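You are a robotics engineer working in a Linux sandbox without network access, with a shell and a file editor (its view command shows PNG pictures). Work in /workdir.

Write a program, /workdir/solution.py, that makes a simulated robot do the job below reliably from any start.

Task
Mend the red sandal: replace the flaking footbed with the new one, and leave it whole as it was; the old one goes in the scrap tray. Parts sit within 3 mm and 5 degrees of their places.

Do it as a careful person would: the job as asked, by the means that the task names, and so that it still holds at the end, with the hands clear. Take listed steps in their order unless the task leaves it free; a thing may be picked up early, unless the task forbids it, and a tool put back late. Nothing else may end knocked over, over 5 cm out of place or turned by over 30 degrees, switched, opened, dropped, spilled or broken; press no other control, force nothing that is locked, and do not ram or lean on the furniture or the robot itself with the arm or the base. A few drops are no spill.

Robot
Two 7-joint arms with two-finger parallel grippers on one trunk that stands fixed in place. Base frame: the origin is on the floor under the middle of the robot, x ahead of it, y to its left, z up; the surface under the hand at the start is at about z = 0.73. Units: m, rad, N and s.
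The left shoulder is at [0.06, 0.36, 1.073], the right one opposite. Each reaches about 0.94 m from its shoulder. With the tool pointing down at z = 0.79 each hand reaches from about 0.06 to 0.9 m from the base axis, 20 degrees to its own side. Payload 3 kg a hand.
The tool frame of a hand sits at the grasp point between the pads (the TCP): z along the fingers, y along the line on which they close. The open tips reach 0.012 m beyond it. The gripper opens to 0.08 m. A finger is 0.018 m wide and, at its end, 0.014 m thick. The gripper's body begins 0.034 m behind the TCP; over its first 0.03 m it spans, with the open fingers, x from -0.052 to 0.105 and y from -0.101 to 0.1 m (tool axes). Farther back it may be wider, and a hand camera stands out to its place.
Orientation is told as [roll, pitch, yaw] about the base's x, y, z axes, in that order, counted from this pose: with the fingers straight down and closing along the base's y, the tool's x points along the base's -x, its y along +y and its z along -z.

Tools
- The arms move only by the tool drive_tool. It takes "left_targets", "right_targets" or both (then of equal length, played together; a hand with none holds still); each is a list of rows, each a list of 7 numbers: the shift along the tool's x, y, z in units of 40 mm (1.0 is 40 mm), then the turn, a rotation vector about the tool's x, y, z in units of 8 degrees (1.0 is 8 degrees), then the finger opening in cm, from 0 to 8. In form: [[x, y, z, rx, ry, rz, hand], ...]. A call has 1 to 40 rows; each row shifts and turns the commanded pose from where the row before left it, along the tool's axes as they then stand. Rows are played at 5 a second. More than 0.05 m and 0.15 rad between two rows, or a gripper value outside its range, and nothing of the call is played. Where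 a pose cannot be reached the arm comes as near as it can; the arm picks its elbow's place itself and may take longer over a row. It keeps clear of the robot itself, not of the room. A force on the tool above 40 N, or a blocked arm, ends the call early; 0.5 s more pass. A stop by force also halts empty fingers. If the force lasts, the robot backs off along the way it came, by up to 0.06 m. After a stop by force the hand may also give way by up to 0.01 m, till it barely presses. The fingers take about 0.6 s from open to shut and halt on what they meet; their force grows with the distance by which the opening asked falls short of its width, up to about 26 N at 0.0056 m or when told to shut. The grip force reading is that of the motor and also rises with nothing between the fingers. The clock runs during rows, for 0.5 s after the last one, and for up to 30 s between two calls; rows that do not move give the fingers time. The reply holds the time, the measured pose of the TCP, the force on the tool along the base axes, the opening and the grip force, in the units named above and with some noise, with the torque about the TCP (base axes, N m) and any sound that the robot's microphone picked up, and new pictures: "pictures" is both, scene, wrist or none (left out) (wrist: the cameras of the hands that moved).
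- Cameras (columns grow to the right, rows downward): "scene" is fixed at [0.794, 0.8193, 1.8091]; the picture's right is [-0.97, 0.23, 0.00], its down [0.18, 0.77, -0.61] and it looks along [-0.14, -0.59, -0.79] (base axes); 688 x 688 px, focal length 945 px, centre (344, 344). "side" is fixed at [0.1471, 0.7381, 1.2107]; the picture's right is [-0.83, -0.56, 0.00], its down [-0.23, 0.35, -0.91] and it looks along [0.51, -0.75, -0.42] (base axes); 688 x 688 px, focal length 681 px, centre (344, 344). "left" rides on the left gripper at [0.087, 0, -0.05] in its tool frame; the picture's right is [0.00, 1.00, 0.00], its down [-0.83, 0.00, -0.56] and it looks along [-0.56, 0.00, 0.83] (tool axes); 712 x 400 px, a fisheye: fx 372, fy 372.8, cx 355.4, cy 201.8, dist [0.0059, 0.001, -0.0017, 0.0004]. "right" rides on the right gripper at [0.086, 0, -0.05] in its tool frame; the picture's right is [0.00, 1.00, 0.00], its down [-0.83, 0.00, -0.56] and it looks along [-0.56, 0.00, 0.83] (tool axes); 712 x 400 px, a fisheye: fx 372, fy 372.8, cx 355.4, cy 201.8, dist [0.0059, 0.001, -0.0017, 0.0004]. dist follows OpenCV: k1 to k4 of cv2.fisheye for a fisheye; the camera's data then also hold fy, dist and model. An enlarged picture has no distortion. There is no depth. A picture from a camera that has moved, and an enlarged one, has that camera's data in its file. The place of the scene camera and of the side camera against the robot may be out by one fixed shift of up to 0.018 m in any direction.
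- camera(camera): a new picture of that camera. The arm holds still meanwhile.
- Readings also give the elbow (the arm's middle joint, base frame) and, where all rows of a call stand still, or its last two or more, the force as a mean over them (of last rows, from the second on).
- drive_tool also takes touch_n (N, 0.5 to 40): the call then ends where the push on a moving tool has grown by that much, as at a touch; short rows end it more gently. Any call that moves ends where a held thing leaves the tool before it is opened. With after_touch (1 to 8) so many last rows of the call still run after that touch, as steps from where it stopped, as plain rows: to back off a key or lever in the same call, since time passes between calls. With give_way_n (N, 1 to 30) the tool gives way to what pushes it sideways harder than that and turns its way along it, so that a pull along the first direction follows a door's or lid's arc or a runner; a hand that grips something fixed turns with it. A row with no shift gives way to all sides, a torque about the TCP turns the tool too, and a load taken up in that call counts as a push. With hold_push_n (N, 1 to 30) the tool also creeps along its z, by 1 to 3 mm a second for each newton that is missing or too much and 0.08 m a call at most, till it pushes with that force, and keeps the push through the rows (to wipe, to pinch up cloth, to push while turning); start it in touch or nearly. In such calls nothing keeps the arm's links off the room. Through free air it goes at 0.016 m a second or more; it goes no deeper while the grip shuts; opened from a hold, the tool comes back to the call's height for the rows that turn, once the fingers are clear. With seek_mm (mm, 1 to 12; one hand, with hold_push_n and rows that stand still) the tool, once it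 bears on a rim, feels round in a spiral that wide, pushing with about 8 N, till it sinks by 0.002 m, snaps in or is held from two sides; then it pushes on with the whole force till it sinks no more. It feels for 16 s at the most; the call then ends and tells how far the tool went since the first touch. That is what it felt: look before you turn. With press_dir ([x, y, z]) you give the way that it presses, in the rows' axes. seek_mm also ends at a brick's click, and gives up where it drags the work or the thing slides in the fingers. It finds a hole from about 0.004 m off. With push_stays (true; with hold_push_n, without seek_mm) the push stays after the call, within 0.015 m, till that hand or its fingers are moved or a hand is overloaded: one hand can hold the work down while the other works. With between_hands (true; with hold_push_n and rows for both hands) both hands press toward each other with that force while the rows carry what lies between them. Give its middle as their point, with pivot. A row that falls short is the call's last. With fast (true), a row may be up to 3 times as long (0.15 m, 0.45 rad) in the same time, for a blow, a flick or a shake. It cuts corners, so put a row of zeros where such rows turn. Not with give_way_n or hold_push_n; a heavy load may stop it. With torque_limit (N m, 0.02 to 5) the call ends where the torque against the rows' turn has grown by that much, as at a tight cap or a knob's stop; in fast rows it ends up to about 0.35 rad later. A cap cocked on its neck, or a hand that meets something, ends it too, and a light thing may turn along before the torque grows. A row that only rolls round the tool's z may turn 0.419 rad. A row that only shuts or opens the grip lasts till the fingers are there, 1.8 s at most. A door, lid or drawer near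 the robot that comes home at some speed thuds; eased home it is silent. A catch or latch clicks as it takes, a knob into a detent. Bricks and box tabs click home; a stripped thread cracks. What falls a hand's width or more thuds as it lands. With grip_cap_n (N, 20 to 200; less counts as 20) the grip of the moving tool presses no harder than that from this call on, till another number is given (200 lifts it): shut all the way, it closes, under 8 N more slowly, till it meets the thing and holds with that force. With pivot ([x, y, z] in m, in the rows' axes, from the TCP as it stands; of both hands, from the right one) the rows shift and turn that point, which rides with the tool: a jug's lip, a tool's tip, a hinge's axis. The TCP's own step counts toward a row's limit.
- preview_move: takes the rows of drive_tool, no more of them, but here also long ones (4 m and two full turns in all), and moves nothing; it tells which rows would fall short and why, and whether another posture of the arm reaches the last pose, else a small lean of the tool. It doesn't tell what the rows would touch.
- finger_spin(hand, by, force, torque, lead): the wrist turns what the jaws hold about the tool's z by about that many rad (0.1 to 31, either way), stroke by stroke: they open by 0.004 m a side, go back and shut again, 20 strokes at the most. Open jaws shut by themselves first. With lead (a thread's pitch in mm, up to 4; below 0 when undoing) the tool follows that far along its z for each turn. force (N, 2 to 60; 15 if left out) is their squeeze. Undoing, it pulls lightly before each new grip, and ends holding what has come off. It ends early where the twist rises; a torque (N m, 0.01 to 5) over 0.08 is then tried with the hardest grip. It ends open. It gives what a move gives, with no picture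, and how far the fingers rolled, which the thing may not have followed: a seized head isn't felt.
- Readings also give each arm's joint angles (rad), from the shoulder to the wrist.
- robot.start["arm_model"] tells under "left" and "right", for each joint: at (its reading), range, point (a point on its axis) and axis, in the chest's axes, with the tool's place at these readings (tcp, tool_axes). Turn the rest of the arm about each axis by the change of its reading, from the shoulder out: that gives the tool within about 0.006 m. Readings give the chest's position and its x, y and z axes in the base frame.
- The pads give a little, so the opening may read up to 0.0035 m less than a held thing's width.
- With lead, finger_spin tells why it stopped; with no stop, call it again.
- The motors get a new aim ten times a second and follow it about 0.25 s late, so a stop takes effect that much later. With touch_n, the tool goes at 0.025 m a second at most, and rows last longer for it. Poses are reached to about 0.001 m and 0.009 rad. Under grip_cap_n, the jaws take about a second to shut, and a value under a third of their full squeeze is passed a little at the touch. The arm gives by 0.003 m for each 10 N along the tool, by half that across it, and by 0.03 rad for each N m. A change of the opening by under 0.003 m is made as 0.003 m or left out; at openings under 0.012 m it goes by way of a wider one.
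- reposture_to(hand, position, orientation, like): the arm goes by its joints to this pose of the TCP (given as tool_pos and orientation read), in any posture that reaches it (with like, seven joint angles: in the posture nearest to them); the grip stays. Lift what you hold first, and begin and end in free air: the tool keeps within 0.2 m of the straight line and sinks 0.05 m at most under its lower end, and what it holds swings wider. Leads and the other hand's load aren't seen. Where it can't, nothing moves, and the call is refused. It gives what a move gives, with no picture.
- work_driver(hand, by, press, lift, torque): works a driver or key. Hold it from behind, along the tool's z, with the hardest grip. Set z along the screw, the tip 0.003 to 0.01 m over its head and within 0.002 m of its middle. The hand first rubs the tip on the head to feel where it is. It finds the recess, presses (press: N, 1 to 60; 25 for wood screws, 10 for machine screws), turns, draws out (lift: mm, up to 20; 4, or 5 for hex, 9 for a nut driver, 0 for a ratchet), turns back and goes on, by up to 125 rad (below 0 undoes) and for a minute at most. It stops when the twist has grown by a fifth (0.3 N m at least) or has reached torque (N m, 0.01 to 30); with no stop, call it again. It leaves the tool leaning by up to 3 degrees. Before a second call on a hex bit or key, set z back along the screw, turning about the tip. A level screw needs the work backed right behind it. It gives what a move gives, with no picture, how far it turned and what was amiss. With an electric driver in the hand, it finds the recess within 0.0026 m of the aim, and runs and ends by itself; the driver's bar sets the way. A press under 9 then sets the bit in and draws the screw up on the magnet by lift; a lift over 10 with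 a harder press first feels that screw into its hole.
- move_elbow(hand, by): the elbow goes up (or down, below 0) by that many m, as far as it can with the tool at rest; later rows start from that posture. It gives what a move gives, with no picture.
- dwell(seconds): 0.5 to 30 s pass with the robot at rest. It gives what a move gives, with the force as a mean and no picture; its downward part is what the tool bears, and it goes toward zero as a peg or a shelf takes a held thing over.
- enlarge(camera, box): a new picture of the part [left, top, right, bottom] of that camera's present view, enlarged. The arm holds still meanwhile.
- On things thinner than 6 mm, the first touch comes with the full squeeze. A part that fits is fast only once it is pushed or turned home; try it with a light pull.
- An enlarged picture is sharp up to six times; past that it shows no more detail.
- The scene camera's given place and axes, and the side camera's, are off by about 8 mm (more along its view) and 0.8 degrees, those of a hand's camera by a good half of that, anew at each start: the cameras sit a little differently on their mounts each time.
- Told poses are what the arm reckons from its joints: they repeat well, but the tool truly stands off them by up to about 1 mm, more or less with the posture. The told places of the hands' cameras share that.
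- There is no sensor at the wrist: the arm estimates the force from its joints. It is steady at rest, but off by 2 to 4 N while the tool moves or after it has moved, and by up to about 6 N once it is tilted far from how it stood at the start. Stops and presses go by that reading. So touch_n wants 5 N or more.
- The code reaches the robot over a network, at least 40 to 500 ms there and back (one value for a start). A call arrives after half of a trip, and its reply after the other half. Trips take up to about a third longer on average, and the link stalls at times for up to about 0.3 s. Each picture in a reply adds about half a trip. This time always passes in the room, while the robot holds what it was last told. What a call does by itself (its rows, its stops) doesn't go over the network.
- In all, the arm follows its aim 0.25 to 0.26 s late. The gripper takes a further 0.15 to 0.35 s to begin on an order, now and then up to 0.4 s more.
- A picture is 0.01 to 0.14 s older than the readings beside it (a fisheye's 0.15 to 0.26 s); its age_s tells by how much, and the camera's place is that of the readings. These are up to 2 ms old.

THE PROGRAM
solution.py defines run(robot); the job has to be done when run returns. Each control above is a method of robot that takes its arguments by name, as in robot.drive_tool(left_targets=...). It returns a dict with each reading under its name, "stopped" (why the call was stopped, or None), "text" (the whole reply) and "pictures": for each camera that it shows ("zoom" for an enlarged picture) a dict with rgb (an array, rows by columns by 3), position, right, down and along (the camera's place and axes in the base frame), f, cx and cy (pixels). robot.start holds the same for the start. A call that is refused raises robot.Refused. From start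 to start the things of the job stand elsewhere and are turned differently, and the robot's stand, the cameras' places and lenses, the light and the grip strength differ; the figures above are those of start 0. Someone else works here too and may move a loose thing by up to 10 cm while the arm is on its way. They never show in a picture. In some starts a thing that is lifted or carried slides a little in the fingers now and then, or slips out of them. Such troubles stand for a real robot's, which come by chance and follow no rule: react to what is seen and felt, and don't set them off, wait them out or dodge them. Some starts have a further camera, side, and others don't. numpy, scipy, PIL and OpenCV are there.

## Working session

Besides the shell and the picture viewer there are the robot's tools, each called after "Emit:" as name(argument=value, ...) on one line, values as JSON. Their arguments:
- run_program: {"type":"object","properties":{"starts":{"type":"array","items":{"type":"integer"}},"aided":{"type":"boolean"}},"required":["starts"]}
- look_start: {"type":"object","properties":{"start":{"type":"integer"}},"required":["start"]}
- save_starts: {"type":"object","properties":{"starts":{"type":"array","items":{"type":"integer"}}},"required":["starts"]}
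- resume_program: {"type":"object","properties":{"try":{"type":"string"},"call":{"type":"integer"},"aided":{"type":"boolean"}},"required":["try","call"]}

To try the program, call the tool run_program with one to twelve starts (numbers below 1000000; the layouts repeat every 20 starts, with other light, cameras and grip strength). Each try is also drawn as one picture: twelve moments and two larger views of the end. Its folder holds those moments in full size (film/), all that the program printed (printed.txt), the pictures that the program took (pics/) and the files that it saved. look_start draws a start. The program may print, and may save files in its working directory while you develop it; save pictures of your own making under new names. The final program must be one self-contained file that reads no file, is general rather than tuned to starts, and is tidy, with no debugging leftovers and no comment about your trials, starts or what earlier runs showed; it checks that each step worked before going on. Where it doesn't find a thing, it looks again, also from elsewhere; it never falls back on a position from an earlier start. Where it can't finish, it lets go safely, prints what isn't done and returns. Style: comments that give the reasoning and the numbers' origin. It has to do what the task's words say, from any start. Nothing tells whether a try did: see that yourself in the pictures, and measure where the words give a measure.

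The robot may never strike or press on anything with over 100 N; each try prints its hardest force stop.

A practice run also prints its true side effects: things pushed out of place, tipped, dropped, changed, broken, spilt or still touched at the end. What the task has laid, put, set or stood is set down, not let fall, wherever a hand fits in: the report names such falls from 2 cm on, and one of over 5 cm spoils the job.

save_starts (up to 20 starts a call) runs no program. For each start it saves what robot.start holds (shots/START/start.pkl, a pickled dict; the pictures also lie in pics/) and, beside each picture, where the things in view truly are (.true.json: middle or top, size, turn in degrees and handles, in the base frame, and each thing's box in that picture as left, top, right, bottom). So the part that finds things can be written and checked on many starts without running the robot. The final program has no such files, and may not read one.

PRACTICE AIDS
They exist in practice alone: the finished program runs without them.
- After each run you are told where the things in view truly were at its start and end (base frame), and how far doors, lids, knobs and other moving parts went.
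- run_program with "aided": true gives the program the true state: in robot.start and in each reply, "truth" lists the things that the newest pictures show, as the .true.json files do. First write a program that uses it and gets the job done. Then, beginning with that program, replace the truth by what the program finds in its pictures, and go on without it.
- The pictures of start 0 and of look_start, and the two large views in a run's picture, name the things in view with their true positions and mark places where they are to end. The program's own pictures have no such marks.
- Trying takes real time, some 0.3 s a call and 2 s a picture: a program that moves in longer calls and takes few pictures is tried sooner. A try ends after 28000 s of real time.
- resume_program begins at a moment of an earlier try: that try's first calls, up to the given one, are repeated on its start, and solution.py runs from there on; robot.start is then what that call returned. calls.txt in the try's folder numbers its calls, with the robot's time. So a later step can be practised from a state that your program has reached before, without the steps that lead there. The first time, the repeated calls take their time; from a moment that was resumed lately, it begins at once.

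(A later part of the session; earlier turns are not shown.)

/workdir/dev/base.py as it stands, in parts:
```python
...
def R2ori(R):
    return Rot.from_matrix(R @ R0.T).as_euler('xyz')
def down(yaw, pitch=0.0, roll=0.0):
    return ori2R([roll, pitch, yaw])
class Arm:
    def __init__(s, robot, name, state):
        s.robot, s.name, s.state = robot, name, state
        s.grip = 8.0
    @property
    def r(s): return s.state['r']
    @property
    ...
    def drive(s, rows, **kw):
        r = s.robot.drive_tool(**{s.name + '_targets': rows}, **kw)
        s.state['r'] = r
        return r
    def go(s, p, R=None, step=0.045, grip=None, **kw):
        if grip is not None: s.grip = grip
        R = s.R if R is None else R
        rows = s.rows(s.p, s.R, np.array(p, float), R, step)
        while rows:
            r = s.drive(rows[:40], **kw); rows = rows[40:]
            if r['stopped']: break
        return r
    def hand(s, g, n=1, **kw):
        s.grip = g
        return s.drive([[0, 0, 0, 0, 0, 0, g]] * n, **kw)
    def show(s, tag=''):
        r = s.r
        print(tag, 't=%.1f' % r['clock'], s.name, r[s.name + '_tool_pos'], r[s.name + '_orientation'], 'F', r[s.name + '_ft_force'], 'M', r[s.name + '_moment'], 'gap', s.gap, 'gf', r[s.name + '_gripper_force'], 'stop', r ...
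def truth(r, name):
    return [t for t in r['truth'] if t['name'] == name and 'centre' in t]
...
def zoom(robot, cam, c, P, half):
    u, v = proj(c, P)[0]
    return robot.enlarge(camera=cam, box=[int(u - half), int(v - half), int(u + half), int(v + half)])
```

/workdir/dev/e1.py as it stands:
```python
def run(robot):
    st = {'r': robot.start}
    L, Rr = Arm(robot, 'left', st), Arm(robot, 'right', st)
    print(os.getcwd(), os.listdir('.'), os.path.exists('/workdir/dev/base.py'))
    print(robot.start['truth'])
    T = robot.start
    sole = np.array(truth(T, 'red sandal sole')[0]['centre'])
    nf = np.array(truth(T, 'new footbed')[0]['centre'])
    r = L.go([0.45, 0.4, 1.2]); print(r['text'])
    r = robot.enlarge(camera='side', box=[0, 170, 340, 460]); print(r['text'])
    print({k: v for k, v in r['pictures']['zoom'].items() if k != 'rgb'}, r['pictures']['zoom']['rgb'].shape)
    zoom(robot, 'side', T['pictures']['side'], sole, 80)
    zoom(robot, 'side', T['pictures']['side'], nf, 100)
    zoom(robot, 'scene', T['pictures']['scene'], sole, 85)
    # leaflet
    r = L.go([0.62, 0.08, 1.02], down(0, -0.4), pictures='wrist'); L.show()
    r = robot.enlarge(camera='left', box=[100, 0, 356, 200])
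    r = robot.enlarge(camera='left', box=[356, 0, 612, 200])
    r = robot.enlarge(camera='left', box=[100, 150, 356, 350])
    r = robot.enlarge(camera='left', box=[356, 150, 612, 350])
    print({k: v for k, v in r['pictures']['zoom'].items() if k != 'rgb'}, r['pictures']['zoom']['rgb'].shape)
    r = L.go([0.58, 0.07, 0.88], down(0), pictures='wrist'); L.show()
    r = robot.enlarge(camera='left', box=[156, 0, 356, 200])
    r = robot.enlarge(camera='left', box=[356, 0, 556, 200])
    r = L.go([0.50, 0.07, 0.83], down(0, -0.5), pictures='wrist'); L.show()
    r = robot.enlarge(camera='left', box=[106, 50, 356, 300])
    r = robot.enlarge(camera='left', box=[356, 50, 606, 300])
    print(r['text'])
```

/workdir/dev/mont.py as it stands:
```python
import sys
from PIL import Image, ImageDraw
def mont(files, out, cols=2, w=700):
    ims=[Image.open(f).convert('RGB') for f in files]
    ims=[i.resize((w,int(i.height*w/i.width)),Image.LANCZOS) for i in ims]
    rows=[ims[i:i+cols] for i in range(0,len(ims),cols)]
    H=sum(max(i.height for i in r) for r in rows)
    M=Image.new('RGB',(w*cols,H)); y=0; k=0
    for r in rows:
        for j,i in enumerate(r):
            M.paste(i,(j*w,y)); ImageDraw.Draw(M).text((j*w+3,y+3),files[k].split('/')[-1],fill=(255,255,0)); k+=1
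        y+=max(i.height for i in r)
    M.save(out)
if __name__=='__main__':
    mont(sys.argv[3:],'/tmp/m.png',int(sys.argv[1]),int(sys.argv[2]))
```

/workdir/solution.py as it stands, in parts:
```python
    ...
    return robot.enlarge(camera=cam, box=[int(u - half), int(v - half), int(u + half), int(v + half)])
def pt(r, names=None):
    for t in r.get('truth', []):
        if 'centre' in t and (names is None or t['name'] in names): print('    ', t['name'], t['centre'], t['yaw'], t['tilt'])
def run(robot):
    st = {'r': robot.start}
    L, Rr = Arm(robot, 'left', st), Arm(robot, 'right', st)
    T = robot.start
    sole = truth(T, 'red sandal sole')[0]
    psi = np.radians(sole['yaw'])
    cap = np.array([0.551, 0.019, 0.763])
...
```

View /tmp/m.png

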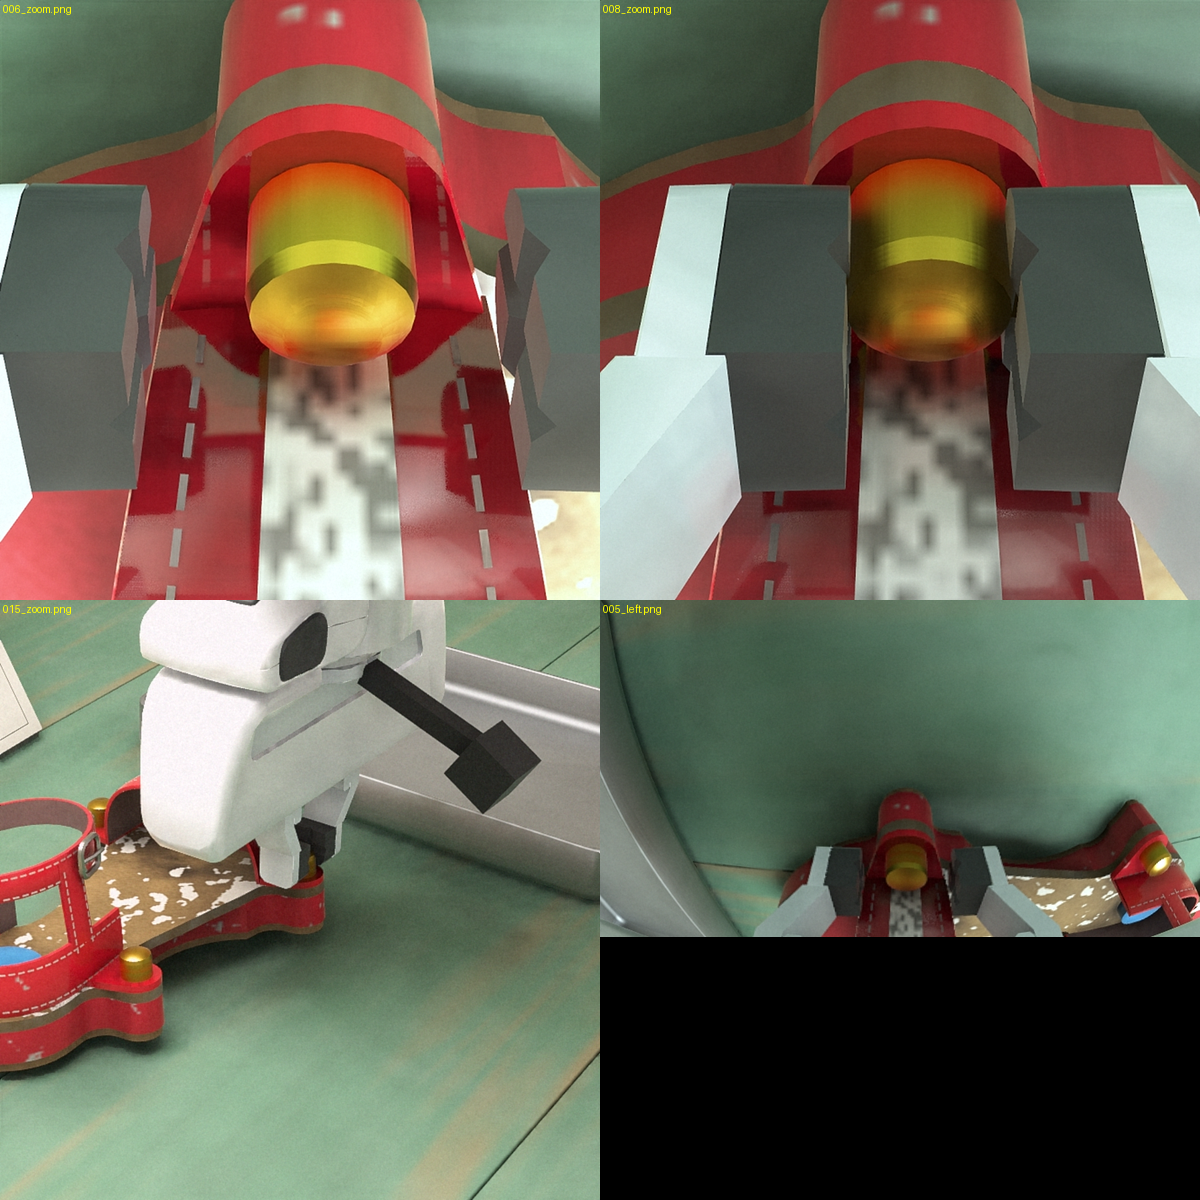

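```bash
cd /workdir && python3 - <<'EOF'
s=open('dev/base.py').read()
s=s.replace("""        s.grip = 8.0
""","""        s.grip = 8.0
        s.cp, s.cR = s.p, s.R
""")
s=s.replace("""        s.state['r'] = r
        return r
    def go(s, p, R=None, step=0.045, grip=None, **kw):
        if grip is not None: s.grip = grip
        R = s.R if R is None else R
        rows = s.rows(s.p, s.R, np.array(p, float), R, step)
""","""        s.state['r'] = r
        for row in rows:
            s.cp = s.cp + s.cR @ (np.array(row[:3]) * 0.04)
            s.cR = s.cR @ Rot.from_rotvec(np.radians(np.array(row[3:6]) * 8)).as_matrix()
        if r['stopped'] or 'hold_push_n' in kw or 'give_way_n' in kw or np.linalg.norm(s.cp - s.p) > 0.012:
            print('  resync', s.name, r['stopped'], np.round(s.cp - s.p, 4))
            s.cp, s.cR = s.p, s.R
        return r
    def go(s, p, R=None, step=0.045, grip=None, **kw):
        if grip is not None: s.grip = grip
        R = s.cR if R is None else R
        rows = s.rows(s.cp, s.cR, np.array(p, float), R, step)
""")
s+='''
def pt(r, names=None):
    for t in r.get('truth', []):
        if 'centre' in t and (names is None or t['name'] in names): print('    ', t['name'], t['centre'], t['yaw'], t['tilt'])
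def extra(r):
    return [l for l in r['text'].split('\\n') if not l.startswith(('left_', 'right_', 'chest', 'clock'))] + [l for l in r['text'].split('\\n') if 'mean' in l]
'''
open('dev/base.py','w').write(s)
EOF
cat > dev/e3.py <<'EOF'
def run(robot):
    st = {'r': robot.start}
    L, Rr = Arm(robot, 'left', st), Arm(robot, 'right', st)
    T = robot.start
    Rr.go([0.5, -0.2, 0.95], down(0), grip=0.0); Rr.show()
    # left camera looks level along -y at the right hand
    L.go([0.5, 0.3, 1.05], down(-np.pi / 2)); L.show()
    r = L.go([0.5, 0.25, 1.05], down(-np.pi / 2, np.radians(-56)), pictures='wrist'); L.show(); print(extra(r))
    c = r['pictures']['left']
    r = zoom(robot, 'left', c, [0.5, -0.2, 1.04], 100)
    Rr.go([0.5, -0.2, 0.95], down(np.pi / 2)); Rr.show()
    r = zoom(robot, 'left', c, [0.5, -0.2, 1.04], 100)
    Rr.go([0.5, -0.2, 0.95], down(0), grip=8.0); Rr.show()
    Rr.go([0.5, -0.2, 0.95], down(-np.pi / 2)); Rr.show()
    r = zoom(robot, 'left', c, [0.5, -0.2, 1.04], 100)
    Rr.go([0.5, -0.2, 0.95], down(0), grip=8.0); Rr.show()
    p = np.array([0.5, -0.2, 0.85])
    Rr.go(p); print(np.round((Rr.p - p) * 1000, 1), R2ori(Rr.R))
    for i in range(4):
        Rr.go(p); print('same', np.round((Rr.p - p) * 1000, 1), R2ori(Rr.R))
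    for i in range(10):
        q = p + [0.0003 * (i + 1), 0, 0]
        Rr.go(q); print('step', np.round((Rr.p - p) * 1000, 1), np.round((Rr.p - q) * 1000, 1), R2ori(Rr.R), Rr.F)
    for i in range(10):
        q = p + [0.003, -0.0003 * (i + 1), 0]
        Rr.go(q); print('step', np.round((Rr.p - p) * 1000, 1), np.round((Rr.p - q) * 1000, 1), R2ori(Rr.R), Rr.F)
    for i in range(10):
        q = p + [0.003, -0.003, -0.002 * (i + 1)]
        Rr.go(q); print('step', np.round((Rr.p - p) * 1000, 1), np.round((Rr.p - q) * 1000, 1), R2ori(Rr.R), Rr.F)
    r = robot.preview_move(right_targets=[[0, 0, -1, 0, 0, 0, 8]]); print(r)
    r = robot.preview_move(right_targets=[[-20, 0, 0, 0, 0, 0, 8]]); print(r)
    r = robot.preview_move(right_targets=[[0, 11, -5, 0, 0, 0, 8]]); print(r)
    r = robot.camera(camera='right'); print(r.keys(), r['text'])
EOF
cat dev/base.py dev/e3.py > solution.py
```

```text
(no output)
```

Emit:
run_program(starts=[0], aided=true)

```text
start 0: the program ran to its end; ended at 60 s after 49 calls; force stops 0; side effects: none; picture: runs/004_start0/film.png
truly, at the start (base frame, m): red sandal sole middle [0.611, 0.072, 0.747], turned -92.0 degrees; new footbed middle [0.622, 0.34, 0.748], turned 0.0 degrees; heel pad middle [0.613, 0.162, 0.757], turned -92.0 degrees; toe strap middle [0.609, 0.017, 0.775], turned -92.0 degrees; ankle strap middle [0.613, 0.15, 0.786], turned -92.0 degrees; brass cap middle [0.551, 0.019, 0.763], turned -92.0 degrees; brass cap middle [0.667, 0.015, 0.763], turned -92.0 degrees; brass cap middle [0.563, 0.133, 0.763], turned -92.0 degrees; brass cap middle [0.661, 0.13, 0.763], turned -92.0 degrees; flaking footbed middle [0.611, 0.072, 0.751], turned -92.0 degrees; scrap tray top [0.584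, -0.197, 0.734], turned -95.0 degrees; scrap tray middle [0.584, -0.197, 0.745], turned -95.0 degrees
truly, at the end (base frame, m): red sandal sole middle [0.611, 0.072, 0.747], turned -92.0 degrees; new footbed middle [0.622, 0.34, 0.748], turned 0.0 degrees; heel pad middle [0.613, 0.162, 0.757], turned -92.0 degrees; toe strap middle [0.609, 0.017, 0.775], turned -92.0 degrees; ankle strap middle [0.613, 0.15, 0.786], turned -92.0 degrees; brass cap middle [0.551, 0.019, 0.763], turned -92.0 degrees; brass cap middle [0.667, 0.015, 0.763], turned -92.0 degrees; brass cap middle [0.563, 0.133, 0.763], turned -92.0 degrees; brass cap middle [0.661, 0.13, 0.763], turned -92.0 degrees; flaking footbed middle [0.611, 0.072, 0.751], turned -92.0 degrees; scrap tray top [0.584, -0.197, 0.734], turned -95.0 degrees; scrap tray middle [0.584, -0.197, 0.745], turned -95.0 degrees
 cap', 'centre': [0.563, 0.133, 0.763], 'size': [0.014, 0.014, 0.012], 'yaw': -92.0, 'tilt': 0, 'foot_top_z': [0.757, 0.769]}, {'name': 'brass cap', 'centre': [0.661, 0.13, 0.763], 'size': [0.014, 0.014, 0.012], 'yaw': -92.0, 'tilt': 0, 'foot_top_z': [0.757, 0.769]}, {'name': 'flaking footbed', 'centre': [0.611, 0.072, 0.751], 'size': [0.245, 0.137, 0.005], 'yaw': -92.0, 'tilt': 0, 'foot_top_z': [0.749, 0.754]}, {'name': 'scrap tray', 'top': [0.584, -0.197, 0.734], 'size': [0.179, 0.294], 'yaw': -95.0}, {'name': 'scrap tray', 'centre': [0.584, -0.197, 0.745], 'size': [0.185, 0.3, 0.03], 'yaw': -95.0, 'tilt': 0, 'foot_top_z': [0.73, 0.76]}], 'pictures': {}}
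{'stopped': None, 'text': 'every row is in reach', 'every row is in reach': '', 'truth': [{'name': 'red sandal sole', 'centre': [0.611, 0.072, 0.747], 'size': [0.245, 0.137, 0.034], 'yaw': -92.0, 'tilt': 0, 'foot_top_z': [0.73, 0.764]}, {'name': 'new footbed', 'centre': [0.622, 0.34, 0.748], 'size': [0.245, 0.137, 0.005], 'yaw': 0.0, 'tilt': 0, 'foot_top_z': [0.746, 0.751]}, {'name': 'heel pad', 'centre': [0.613, 0.162, 0.757], 'size': [0.036, 0.036, 0.015], 'yaw': -92.0, 'tilt': 0, 'foot_top_z': [0.749, 0.764]}, {'name': 'toe strap', 'centre': [0.609, 0.017, 0.775], 'size': [0.038, 0.137, 0.041], 'yaw': -92.0, 'tilt': 0, 'foot_top_z': [0.754, 0.795]}, {'name': 'ankle strap', 'centre': [0.613, 0.15, 0.786], 'size': [0.085, 0.119, 0.064], 'yaw': -92.0, 'tilt': 0, 'foot_top_z': [0.754, 0.818]}, {'name': 'brass cap', 'centre': [0.551, 0.019, 0.763], 'size': [0.014, 0.014, 0.012], 'yaw': -92.0, 'tilt': 0, 'foot_top_z': [0.757, 0.769]}, {'name': 'brass cap', 'centre': [0.667, 0.015, 0.763], 'size': [0.014, 0.014, 0.012], 'yaw': -92.0, 'tilt': 0, 'foot_top_z': [0.757, 0.769]}, {'name': 'brass cap', 'centre': [0.563, 0.133, 0.763], 'size': [0.014, 0.014, 0.012], 'yaw': -92.0, 'tilt': 0, 'foot_top_z': [0.757, 0.769]}, {'name': 'brass cap', 'centre': [0.661, 0.13, 0.763], 'size': [0.014, 0.014, 0.012], 'yaw': -92.0, 'tilt': 0, 'foot_top_z': [0.757, 0.769]}, {'name': 'flaking footbed', 'centre': [0.611, 0.072, 0.751], 'size': [0.245, 0.137, 0.005], 'yaw': -92.0, 'tilt': 0, 'foot_top_z': [0.749, 0.754]}, {'name': 'scrap tray', 'top': [0.584, -0.197, 0.734], 'size': [0.179, 0.294], 'yaw': -95.0}, {'name': 'scrap tray', 'centre': [0.584, -0.197, 0.745], 'size': [0.185, 0.3, 0.03], 'yaw': -95.0, 'tilt': 0, 'foot_top_z': [0.73, 0.76]}], 'pictures': {}}
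dict_keys(['stopped', 'text', 'taken', 'truth', 'pictures']) taken
```

```bash
cd /workdir; cut -c1-170 runs/004_start0/printed.txt;  python3 dev/mont.py 2 712 $(ls runs/004_start0/pics/*zoom*.png | head -4); cat runs/004_start0/pics/*zoom.json
```

```text
 t=1.6 right [0.5004, -0.1998, 0.9498] [0.002, -0.002, 0.0] F [0.8, -3.2, 1.0] M [0.46, 0.17, 0.11] gap 0.0 gf 19.2 stop None {}
 t=4.8 left [0.4993, 0.2997, 1.0498] [0.002, 0.002, -1.571] F [0.3, -0.1, 1.1] M [0.21, 0.07, 0.07] gap 0.0799 gf 0.0 stop None {}
 t=7.1 left [0.4998, 0.2496, 1.0503] [0.01, -0.977, -1.581] F [0.6, -0.4, 0.5] M [0.1, 0.13, 0.02] gap 0.0799 gf 0.1 stop None {}
["left joints allow a turn about the tool's z of: [1.396, -4.189]"]
 t=10.9 right [0.5003, -0.2, 0.95] [-0.003, 0.002, 1.576] F [-1.7, -1.5, -1.5] M [0.11, -0.11, 0.07] gap 0.0 gf 19.0 stop None {}
 t=14.6 right [0.5, -0.1996, 0.9501] [-0.003, -0.002, -0.003] F [0.5, -2.2, -0.6] M [0.29, 0.0, 0.09] gap 0.0799 gf 0.1 stop None {}
 t=17.9 right [0.5001, -0.1996, 0.9502] [0.004, -0.005, -1.576] F [0.8, -0.5, -0.3] M [0.1, 0.08, 0.13] gap 0.0799 gf 0.0 stop None {}
 t=21.6 right [0.5, -0.2, 0.9506] [0.003, 0.002, 0.005] F [-0.6, -2.2, 0.4] M [0.17, 0.04, -0.02] gap 0.0799 gf 0.0 stop None {}
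[0.1 0.3 0.2] [-0.002  0.     0.   ]
same [0.1 0.3 0.2] [ 0.    -0.002  0.   ]
same [0.1 0.3 0.2] [ 0.    -0.002  0.   ]
same [0.1 0.3 0.2] [ 0.    -0.002  0.   ]
same [0.1 0.3 0.2] [ 0.    -0.002  0.   ]
step [0.1 0.3 0.2] [-0.2  0.3  0.2] [ 0.    -0.002  0.   ] [ 2.8 -1.   1.5]
step [ 0.8 -0.1  0.2] [ 0.2 -0.1  0.2] [0. 0. 0.] [ 1.8 -0.9  1.7]
step [ 0.9 -0.1  0.2] [ 0.  -0.1  0.2] [ 0.    -0.002  0.   ] [ 1.9 -0.7  1.6]
step [ 0.9 -0.1  0.2] [-0.3 -0.1  0.2] [ 0.    -0.002  0.   ] [ 1.9 -0.9  1.7]
step [0.9 0.  0.3] [-0.6  0.   0.3] [ 0.    -0.002  0.   ] [ 1.7 -1.   1.5]
step [ 1.8 -0.4  0. ] [ 0.  -0.4  0. ] [0. 0. 0.] [ 1.7 -1.1  1.1]
step [ 1.7 -0.3  0. ] [-0.4 -0.3  0. ] [ 0.    -0.002  0.   ] [ 1.6 -1.   1. ]
step [ 1.7 -0.3  0. ] [-0.7 -0.3  0. ] [ 0.    -0.002  0.   ] [ 1.7 -1.3  1.3]
step [3.3 0.6 0.1] [0.6 0.6 0.1] [0. 0. 0.] [ 1.1 -1.1  1.1]
step [3.2 0.5 0.1] [0.2 0.5 0.1] [ 0.    -0.002  0.   ] [ 1.3 -1.1  1.2]
step [3.2 0.5 0.1] [0.2 0.8 0.1] [ 0.    -0.002  0.   ] [ 1.2 -1.1  1.1]
step [ 2.7 -0.7  0.2] [-0.3 -0.1  0.2] [ 0.    -0.002  0.   ] [ 0.7 -0.9  0.6]
step [ 2.7 -0.7  0.2] [-0.3  0.2  0.2] [ 0.    -0.002  0.   ] [ 0.6 -1.1  0.7]
step [ 2.7 -0.7  0.2] [-0.3  0.5  0.2] [ 0.    -0.002  0.   ] [ 0.7 -1.   0.7]
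step [ 2.4 -1.5  0.3] [-0.6  0.   0.3] [ 0.    -0.002  0.   ] [ 0.7 -0.5  0.5]
step [ 2.5 -1.4  0.3] [-0.5  0.4  0.3] [ 0.    -0.002  0.   ] [ 0.7 -0.6  0.4]
step [ 2.4 -1.5  0.3] [-0.6  0.6  0.3] [ 0.    -0.002  0.   ] [ 0.9 -0.6  0.4]
step [ 2.9 -2.3  0.1] [-0.1  0.1  0.1] [0. 0. 0.] [ 0.7 -1.   0.9]
step [ 2.8 -2.1  0.2] [-0.2  0.6  0.2] [ 0.    -0.002  0.   ] [ 0.6 -1.6  0.9]
step [ 2.7 -3.2  0.4] [-0.3 -0.2  0.4] [ 0.    -0.002  0.   ] [ 1.1 -1.   1. ]
step [ 2.8 -3.  -1.9] [-0.2  0.   0.1] [ 0.    -0.002  0.   ] [ 1.  -0.7  2.5]
step [ 2.8 -3.  -3.7] [-0.2  0.   0.3] [ 0.    -0.002  0.   ] [ 0.8 -1.2  2.1]
step [ 2.7 -3.1 -6.2] [-0.3 -0.1 -0.2] [0. 0. 0.] [-0.2 -1.7  1.8]
step [ 2.7 -3.  -7.8] [-0.3  0.   0.2] [0. 0. 0.] [ 0.  -2.1  2.3]
step [ 2.3 -3.  -9.7] [-0.7  0.   0.3] [0. 0. 0.] [ 1.1 -2.   1.9]
step [  2.6  -3.  -11.8] [-0.4  0.   0.2] [0. 0. 0.] [ 0.4 -2.3  2. ]
step [  2.8  -2.9 -13.6] [-0.2  0.1  0.4] [ 0.    -0.002  0.   ] [ 0.4 -2.3  2.4]
step [  2.7  -3.1 -15.4] [-0.3 -0.1  0.6] [ 0.    -0.002  0.   ] [ 1.1 -1.2  2. ]
step [  2.7  -2.8 -18.1] [-0.3  0.2 -0.1] [0. 0. 0.] [-0.3 -1.4  2.7]
step [  2.4  -2.9 -20.2] [-0.6  0.1 -0.2] [0. 0. 0.] [ 0.5 -2.   3.1]
{'stopped': None, 'text': 'every row is in reach', 'every row is in reach': '', 'truth': [{'name': 'red sandal sole', 'centre': [0.611, 0.072, 0.747], 'size': [0.245, 0.1
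{'stopped': None, 'text': 'right hand would fall short: row 1 (row 1: the arm is stretched; short by 0.452 m and 0.0 rad; no clear posture reaches the last pose from here
{'stopped': None, 'text': 'every row is in reach', 'every row is in reach': '', 'truth': [{'name': 'red sandal sole', 'centre': [0.611, 0.072, 0.747], 'size': [0.245, 0.1
dict_keys(['stopped', 'text', 'taken', 'truth', 'pictures']) taken
{"position": [0.5012, 0.3414, 1.0057], "right": [1.0, -0.001, 0.003], "down": [-0.003, 0.004, 1.0], "along": [-0.001, -1.0, 0.004], "f": 1246.0, "cx": 357.3, "cy": 277.6, "age_s": 0.196}{"position": [0.5011, 0.3414, 1.0057], "right": [1.0, -0.0013, 0.0029], "down": [-0.0029, 0.0037, 1.0], "along": [-0.0013, -1.0, 0.0037], "f": 1246.0, "cx": 357.3, "cy": 277.6, "age_s": 0.186}{"position": [0.5011, 0.3414, 1.0057], "right": [1.0, -0.0013, 0.003], "down": [-0.003, 0.0036, 1.0], "along": [-0.0013, -1.0, 0.0036], "f": 1246.0, "cx": 357.3, "cy": 277.6, "age_s": 0.167}
```

View /tmp/m.png

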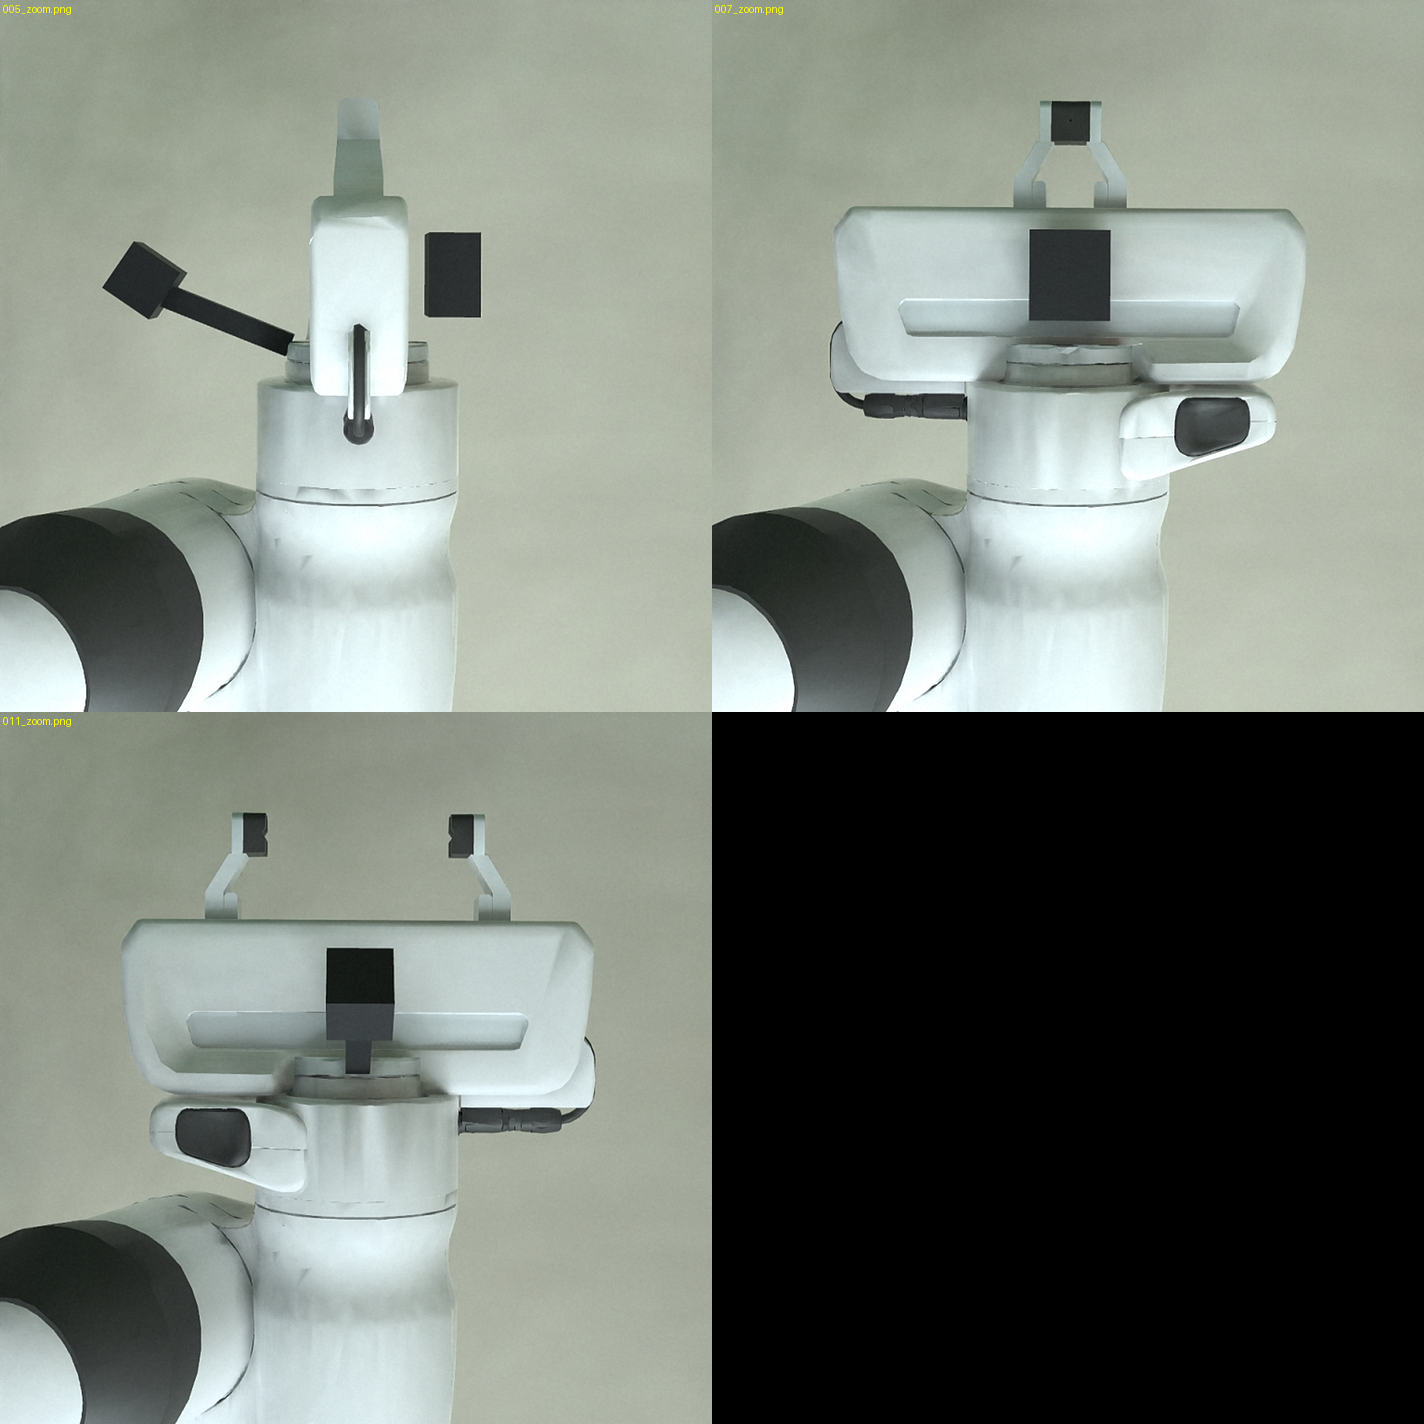

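```bash
cd /workdir && cat > dev/e4.py <<'EOF'
def run(robot):
    st = {'r': robot.start}
    L, Rr = Arm(robot, 'left', st), Arm(robot, 'right', st)
    T = robot.start
    ts = truth(T, 'toe strap')[0]
    psi = np.radians(ts['yaw'])
    p = np.array(ts['centre'])
    L.go([0.5, 0.35, 0.95], down(-np.pi / 2))
    Rr.go([p[0], p[1], 0.86], down(psi + np.pi / 2), grip=5.5)
    Rr.go([p[0], p[1], 0.795], touch_n=8); Rr.show()
    Rr.hand(0.0); Rr.show()
    W = np.array([0.50, 0.07, 0.0])
    r = Rr.go([W[0] + 0.0545, W[1], 0.795], down(np.pi / 2), step=0.01, pictures='scene'); Rr.show(); pt(r)
    Rr.hand(5.5)
    r = Rr.go([W[0] + 0.0545, W[1], 0.86], pictures='scene'); pt(r, ['red sandal sole', 'brass cap'])
    caps = [np.array(t['centre']) for t in truth(r, 'brass cap')]
    tilt = np.radians(20)
    Rr.go([W[0] + 0.0545, W[1] - 0.0, 0.83], down(np.pi / 2, -np.radians(30)), grip=0.0); Rr.show()
    r = Rr.go([W[0] + 0.0545, W[1] - 0.0, 0.80], touch_n=6); Rr.show(); print(extra(r))
    r = Rr.drive([[0] * 7] * 10, hold_push_n=25, push_stays=True, press_dir=[float(x) for x in Rr.R.T @ [0, 0, -1.0]]); Rr.show(); print(extra(r))
    for k, loc in enumerate([(0.0545, 0.058), (-0.0595, 0.049)]):
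        c = W + [loc[0], loc[1], 0]
        RL = down(-np.pi / 2, -tilt)
        z = RL[:, 2]
        tip = np.array([c[0], c[1], 0.7615])
        tcp = tip - 0.012 * z + [0, -0.001, 0]
        L.go(tcp - 0.06 * z, RL, grip=2.6); L.show()
        r = L.go(tcp, touch_n=8, pictures='both'); L.show(); print(extra(r))
        L.hand(0.0); L.show()
        robot.enlarge(camera='left', box=[276, 240, 436, 400])
        for i in range(9):
            r = L.drive(L.rows(L.cp, L.cR, L.cp + [0, 0, 0.0015], L.cR) + [[0] * 7] * 2); L.show(i); print('      ', Rr.p, Rr.F, extra(r))
        r = robot.camera(camera='scene'); pt(r, ['red sandal sole', 'brass cap'])
        zoom(robot, 'side', T['pictures']['side'], W + [0, 0, 0.78], 120)
        L.go(L.cp + [0, 0, 0.02])
        robot.enlarge(camera='left', box=[276, 240, 436, 400])
        q = tcp + [0, 0.1, -0.027]
        L.go(q + [0, 0, 0.05]); L.go(q + [0, 0, 0.005])
        r = L.go(q - [0, 0, 0.004], touch_n=5); L.show(); print(extra(r))
        L.hand(2.6)
        r = L.go(L.cp + [0, 0, 0.08], pictures='both'); pt(r, ['red sandal sole', 'brass cap'])
EOF
cat dev/base.py dev/e4.py > solution.py
```

```text
(no output)
```

Emit:
run_program(starts=[0], aided=true)

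```text
start 0: the program ran to its end; ended at 83 s after 54 calls; force stops 1, the hardest at 40 N; side effects: none; picture: runs/005_start0/film.png
truly, at the start (base frame, m): red sandal sole middle [0.611, 0.072, 0.747], turned -92.0 degrees; new footbed middle [0.622, 0.34, 0.748], turned 0.0 degrees; heel pad middle [0.613, 0.162, 0.757], turned -92.0 degrees; toe strap middle [0.609, 0.017, 0.775], turned -92.0 degrees; ankle strap middle [0.613, 0.15, 0.786], turned -92.0 degrees; brass cap middle [0.551, 0.019, 0.763], turned -92.0 degrees; brass cap middle [0.667, 0.015, 0.763], turned -92.0 degrees; brass cap middle [0.563, 0.133, 0.763], turned -92.0 degrees; brass cap middle [0.661, 0.13, 0.763], turned -92.0 degrees; flaking footbed middle [0.611, 0.072, 0.751], turned -92.0 degrees; scrap tray top [0.584, -0.197, 0.734], turned -95.0 degrees; scrap tray middle [0.584, -0.197, 0.745], turned -95.0 degrees
truly, at the end (base frame, m): red sandal sole middle [0.499, 0.074, 0.747], turned -1.0 degrees; new footbed middle [0.622, 0.34, 0.748], turned 0.0 degrees; heel pad middle [0.408, 0.075, 0.757], turned -3.0 degrees; toe strap middle [0.554, 0.073, 0.775], turned -1.0 degrees; ankle strap middle [0.421, 0.074, 0.786], turned 0.0 degrees; brass cap middle [0.553, 0.015, 0.763], turned -1.0 degrees; brass cap middle [0.555, 0.23, 0.736], turned -1.0 degrees; brass cap middle [0.438, 0.025, 0.763], turned -1.0 degrees; brass cap middle [0.44, 0.223, 0.736], turned -1.0 degrees; flaking footbed middle [0.498, 0.074, 0.751], turned -1.0 degrees; scrap tray top [0.584, -0.197, 0.734], turned -95.0 degrees; scrap tray middle [0.584, -0.197, 0.745], turned -95.0 degrees; leaflet middle [0.879, 0.112, 0.863], turned -88.0 degrees
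allow a turn about the tool's z of: [3.316, -2.967]", 'stops so far: 1, the hardest at 40 N', 'left_mean force: [2.05, 0.33, -5.75]', 'right_mean force: [0.23, -2.81, 5.48]']
6 t=70.0 left [0.4404, 0.1209, 0.7823] [-0.005, -0.349, -1.567] F [1.2, 0.2, -5.6] M [0.08, 0.26, 0.03] gap 0.0132 gf 25.6 stop None {}
       [0.5557 0.069  0.813 ] [ 0.3 -3.3  6.1] ["left joints allow a turn about the tool's z of: [3.316, -3.84]", 'stops so far: 1, the hardest at 40 N', 'left_mean force: [1.39, 0.28, -5.76]', 'right_mean force: [0.29, -3.35, 6.37]']
7 t=71.4 left [0.4403, 0.1214, 0.7834] [-0.005, -0.349, -1.567] F [1.1, -0.2, -6.7] M [0.04, 0.23, 0.08] gap 0.0132 gf 26.0 stop None {}
       [0.5558 0.0691 0.8133] [ 0.5 -3.2  6.9] ["left joints allow a turn about the tool's z of: [3.316, -4.189]", 'stops so far: 1, the hardest at 40 N', 'left_mean force: [1.16, -0.19, -6.68]', 'right_mean force: [0.49, -3.02, 6.8]']
8 t=72.8 left [0.4404, 0.1212, 0.7849] [-0.005, -0.349, -1.567] F [1.5, 1.3, -7.1] M [-0.15, 0.29, 0.06] gap 0.0132 gf 26.0 stop None {}
       [0.5559 0.0688 0.8133] [ 0.6 -3.6  7.8] ["left joints allow a turn about the tool's z of: [3.316, -4.189]", 'stops so far: 1, the hardest at 40 N', 'left_mean force: [1.44, 1.19, -7.08]', 'right_mean force: [0.5, -3.64, 7.66]']
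     red sandal sole [0.499, 0.074, 0.753] -1.0 4
     brass cap [0.554, 0.014, 0.764] -1.0 4
     brass cap [0.555, 0.23, 0.736] -1.0 0
     brass cap [0.439, 0.024, 0.77] -1.0 4
     brass cap [0.44, 0.122, 0.775] -1.0 4
  resync left stopped in row 1 (left hand): the force on the tool changed by as much as was asked; the commanded pose now lies on the row's line, as far along as the tool got [ 0.0003  0.001  -0.004 ]
 t=79.4 left [0.4402, 0.2211, 0.7458] [-0.002, -0.349, -1.569] F [0.3, -0.7, 2.3] M [0.3, 0.13, 0.12] gap 0.013 gf 26.3 stop stopped in row 1 (left hand): the force on the tool changed by as much as was asked; the commanded pose now lies on the row's line, as far along as the tool got {}
["left joints allow a turn about the tool's z of: [3.142, -4.538]", 'stops so far: 1, the hardest at 40 N', "stopped in row 1 (left hand): the force on the tool changed by as much as was asked; the commanded pose now lies on the row's line, as far along as the tool got"]
     red sandal sole [0.499, 0.074, 0.747] -1.0 0
     brass cap [0.553, 0.015, 0.763] -1.0 0
     brass cap [0.555, 0.23, 0.736] -1.0 0
     brass cap [0.438, 0.025, 0.763] -1.0 0
     brass cap [0.44, 0.223, 0.736] -1.0 0
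```

```bash
cd /workdir; sed -e 's/"left joints allow[^"]*",\?//; s/"right joints allow[^"]*",\?//; s/.stops so far[^N]*N.,\?//' runs/005_start0/printed.txt | cut -c1-330 | head -64;  python3 dev/mont.py 3 500 $(ls runs/005_start0/pics/*zoom*.png | head -6)
```

```text
 t=8.8 right [0.6086, 0.0176, 0.7947] [0.0, 0.0, -0.033] F [0.6, -3.1, 2.1] M [0.43, 0.2, 0.1] gap 0.0551 gf 0.1 stop None {}
 t=10.7 right [0.6086, 0.0176, 0.7951] [0.0, 0.0, -0.033] F [0.4, -3.1, 2.0] M [0.42, 0.18, 0.1] gap 0.0375 gf 26.2 stop None {}
 t=13.9 right [0.5544, 0.0701, 0.7953] [-0.003, 0.002, 1.567] F [2.5, -2.1, -1.5] M [0.2, 0.27, 0.04] gap 0.0375 gf 26.4 stop None {}
     red sandal sole [0.499, 0.073, 0.747] -1.0 0
     new footbed [0.622, 0.34, 0.748] 0.0 0
     heel pad [0.409, 0.076, 0.757] -4.0 0
     toe strap [0.554, 0.071, 0.775] -1.0 0
     ankle strap [0.421, 0.075, 0.786] -2.0 0
     brass cap [0.553, 0.013, 0.763] -1.0 0
     brass cap [0.556, 0.129, 0.763] -1.0 0
     brass cap [0.438, 0.025, 0.763] -1.0 0
     brass cap [0.441, 0.123, 0.763] -1.0 0
     flaking footbed [0.499, 0.073, 0.752] -2.0 0
     scrap tray [0.584, -0.197, 0.745] -95.0 0
     leaflet [0.879, 0.112, 0.863] -88.0 0
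     red sandal sole [0.499, 0.073, 0.747] -1.0 0
     brass cap [0.553, 0.014, 0.763] -1.0 0
     brass cap [0.555, 0.13, 0.763] -1.0 0
     brass cap [0.438, 0.025, 0.763] -1.0 0
     brass cap [0.44, 0.123, 0.763] -1.0 0
 t=18.4 right [0.5538, 0.0695, 0.8311] [-0.004, -0.525, 1.573] F [0.6, -1.9, 0.1] M [0.22, 0.08, 0.03] gap 0.0 gf 20.1 stop None {}
  resync right stopped in row 1 (right hand): the force on the tool changed by as much as was asked; the commanded pose now lies on the row's line, as far along as the tool got [-0.0003  0.0008 -0.0101]
 t=20.4 right [0.5548, 0.0692, 0.8101] [-0.002, -0.525, 1.573] F [-0.4, -1.0, 1.3] M [0.0, -0.01, -0.01] gap 0.0 gf 20.4 stop stopped in row 1 (right hand): the force on the tool changed by as much as was asked; the commanded pose now lies on the row's line, as far along as the tool got {}
[ "stopped in row 1 (right hand): the force on the tool changed by as much as was asked; the commanded pose now lies on the row's line, as far along as the tool got"]
  resync right None [ 0.0002 -0.0009  0.0003]
 t=23.2 right [0.5546, 0.0701, 0.8098] [-0.009, -0.527, 1.578] F [-6.1, -5.0, 24.8] M [-0.08, 0.08, -0.03] gap 0.0 gf 20.6 stop None {}
[ 'left_mean force: [0.66, -1.45, 0.24]', 'right_mean force: [-5.57, -4.81, 22.69]']
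  resync left stopped in row 6 (right hand): the force on the tool passed its limit at 40 N (the readings are from after the stop); the commanded pose is now the measured one [ 0.0029 -0.0029 -0.0028]
 t=25.6 left [0.5516, 0.1545, 0.832] [-0.005, -0.341, -1.573] F [0.1, -0.6, -0.8] M [0.13, 0.08, 0.09] gap 0.0254 gf 0.1 stop stopped in row 6 (right hand): the force on the tool passed its limit at 40 N (the readings are from after the stop); the commanded pose is now the measured one {}
 t=28.9 left [0.5548, 0.1321, 0.7718] [-0.005, -0.341, -1.573] F [-0.1, 0.1, 1.1] M [0.12, 0.11, 0.13] gap 0.0254 gf 0.1 stop None {}
[ ]
 t=30.6 left [0.5549, 0.1319, 0.772] [-0.003, -0.341, -1.573] F [0.1, 0.0, 1.0] M [0.17, 0.0, 0.14] gap 0.013 gf 26.2 stop None {}
0 t=32.5 left [0.5548, 0.1319, 0.7723] [-0.005, -0.338, -1.573] F [-0.5, 0.3, -1.3] M [0.19, 0.01, 0.16] gap 0.013 gf 25.8 stop None {}
       [0.5546 0.0691 0.8104] [-0.4 -1.8  1.1] [  'left_mean force: [-0.18, 0.25, -1.09]', 'right_mean force: [-0.36, -1.79, 1.09]']
1 t=34.0 left [0.5546, 0.132, 0.7736] [-0.005, -0.338, -1.573] F [0.1, 0.9, -3.3] M [0.18, 0.07, 0.16] gap 0.013 gf 25.7 stop None {}
       [0.5548 0.0693 0.8109] [-1.5 -2.9  3. ] [  'left_mean force: [0.14, 0.61, -3.31]', 'right_mean force: [-1.33, -2.9, 3.04]']
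2 t=35.4 left [0.5545, 0.1321, 0.775] [-0.003, -0.338, -1.573] F [0.0, 0.2, -5.2] M [0.22, 0.01, 0.13] gap 0.013 gf 25.5 stop None {}
       [0.5549 0.069  0.8117] [-2.1 -3.3  4.2] [  'left_mean force: [0.0, 0.23, -4.95]', 'right_mean force: [-2.1, -3.35, 4.24]']
3 t=36.8 left [0.555, 0.1315, 0.7781] [-0.005, -0.34, -1.573] F [0.9, 0.6, -0.2] M [0.13, 0.21, 0.12] gap 0.013 gf 25.8 stop None {}
       [0.5548 0.0697 0.8101] [-0.4 -1.2  1.2] [ 'heard: pop',  'left_mean force: [0.92, 0.05, -0.19]', 'right_mean force: [-0.43, -1.32, 1.36]']
4 t=38.2 left [0.555, 0.1318, 0.7796] [-0.005, -0.34, -1.573] F [0.5, 0.0, -0.9] M [0.15, 0.16, 0.11] gap 0.013 gf 26.0 stop None {}
       [0.5548 0.0697 0.8101] [-0.4 -1.2  1.5] [  'left_mean force: [0.57, 0.1, -0.85]', 'right_mean force: [-0.35, -1.12, 1.16]']
5 t=39.6 left [0.5551, 0.1317, 0.7809] [-0.005, -0.34, -1.573] F [0.0, -0.4, -1.5] M [0.12, 0.12, 0.12] gap 0.013 gf 25.6 stop None {}
       [0.5548 0.0697 0.8101] [-0.5 -1.   1.4] [  'left_mean force: [0.05, -0.36, -1.42]', 'right_mean force: [-0.4, -1.09, 1.19]']
6 t=41.0 left [0.5549, 0.1319, 0.7823] [-0.005, -0.34, -1.573] F [-0.4, -0.7, -1.1] M [0.13, 0.08, 0.17] gap 0.013 gf 26.4 stop None {}
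       [0.5548 0.0697 0.8101] [-0.4 -1.1  1.1] [  'left_mean force: [-0.35, -0.64, -1.18]', 'right_mean force: [-0.41, -1.09, 1.18]']
7 t=42.5 left [0.5549, 0.1316, 0.7837] [-0.005, -0.34, -1.573] F [-0.1, -1.6, -1.2] M [0.17, 0.11, 0.17] gap 0.013 gf 26.2 stop None {}
       [0.5548 0.0697 0.8101] [-0.5 -1.   1.2] [  'left_mean force: [-0.21, -1.59, -1.16]', 'right_mean force: [-0.45, -1.09, 1.19]']
8 t=43.9 left [0.5548, 0.1317, 0.7852] [-0.005, -0.34, -1.573] F [-0.1, -1.3, -0.8] M [0.16, 0.14, 0.13] gap 0.013 gf 25.8 stop None {}
       [0.5548 0.0697 0.8101] [-0.6 -1.1  1.2] [  'left_mean force: [-0.06, -1.29, -0.7]', 'right_mean force: [-0.43, -1.06, 1.23]']
     red sandal sole [0.499, 0.073, 0.747] -1.0 0
     brass cap [0.553, 0.014, 0.763] -1.0 0
     brass cap [0.555, 0.13, 0.776] -1.0 1
     brass cap [0.438, 0.025, 0.763] -1.0 0
     brass cap [0.44, 0.123, 0.763] -1.0 0
  resync left stopped in row 1 (left hand): the force on the tool changed by as much as was asked; the commanded pose now lies on the row's line, as far along as the tool got [-0.0002 -0.0012 -0.0026]
 t=50.1 left [0.5547, 0.2323, 0.7444] [-0.005, -0.34, -1.573] F [0.0, -1.3, 1.4] M [0.29, 0.08, 0.18] gap 0.013 gf 25.9 stop stopped in row 1 (left hand): the force on the tool changed by as much as was asked; the commanded pose now lies on the row's line, as far along as the tool got {}
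[  "stopped in row 1 (left hand): the force on the tool changed by as much as was asked; the commanded pose now lies on the row's line, as far along as the tool got"]
     red sandal sole [0.499, 0.073, 0.747] -1.0 0
     brass cap [0.553, 0.015, 0.763] -1.0 0
     brass cap [0.555, 0.23, 0.736] -1.0 0
     brass cap [0.438, 0.025, 0.763] -1.0 0
     brass cap [0.44, 0.123, 0.763] -1.0 0
 t=54.5 left [0.441, 0.142, 0.8288] [0.002, -0.347, -1.569] F [0.3, 0.0, -0.5] M [0.03, 0.1, 0.12] gap 0.0259 gf 0.1 stop None {}
```

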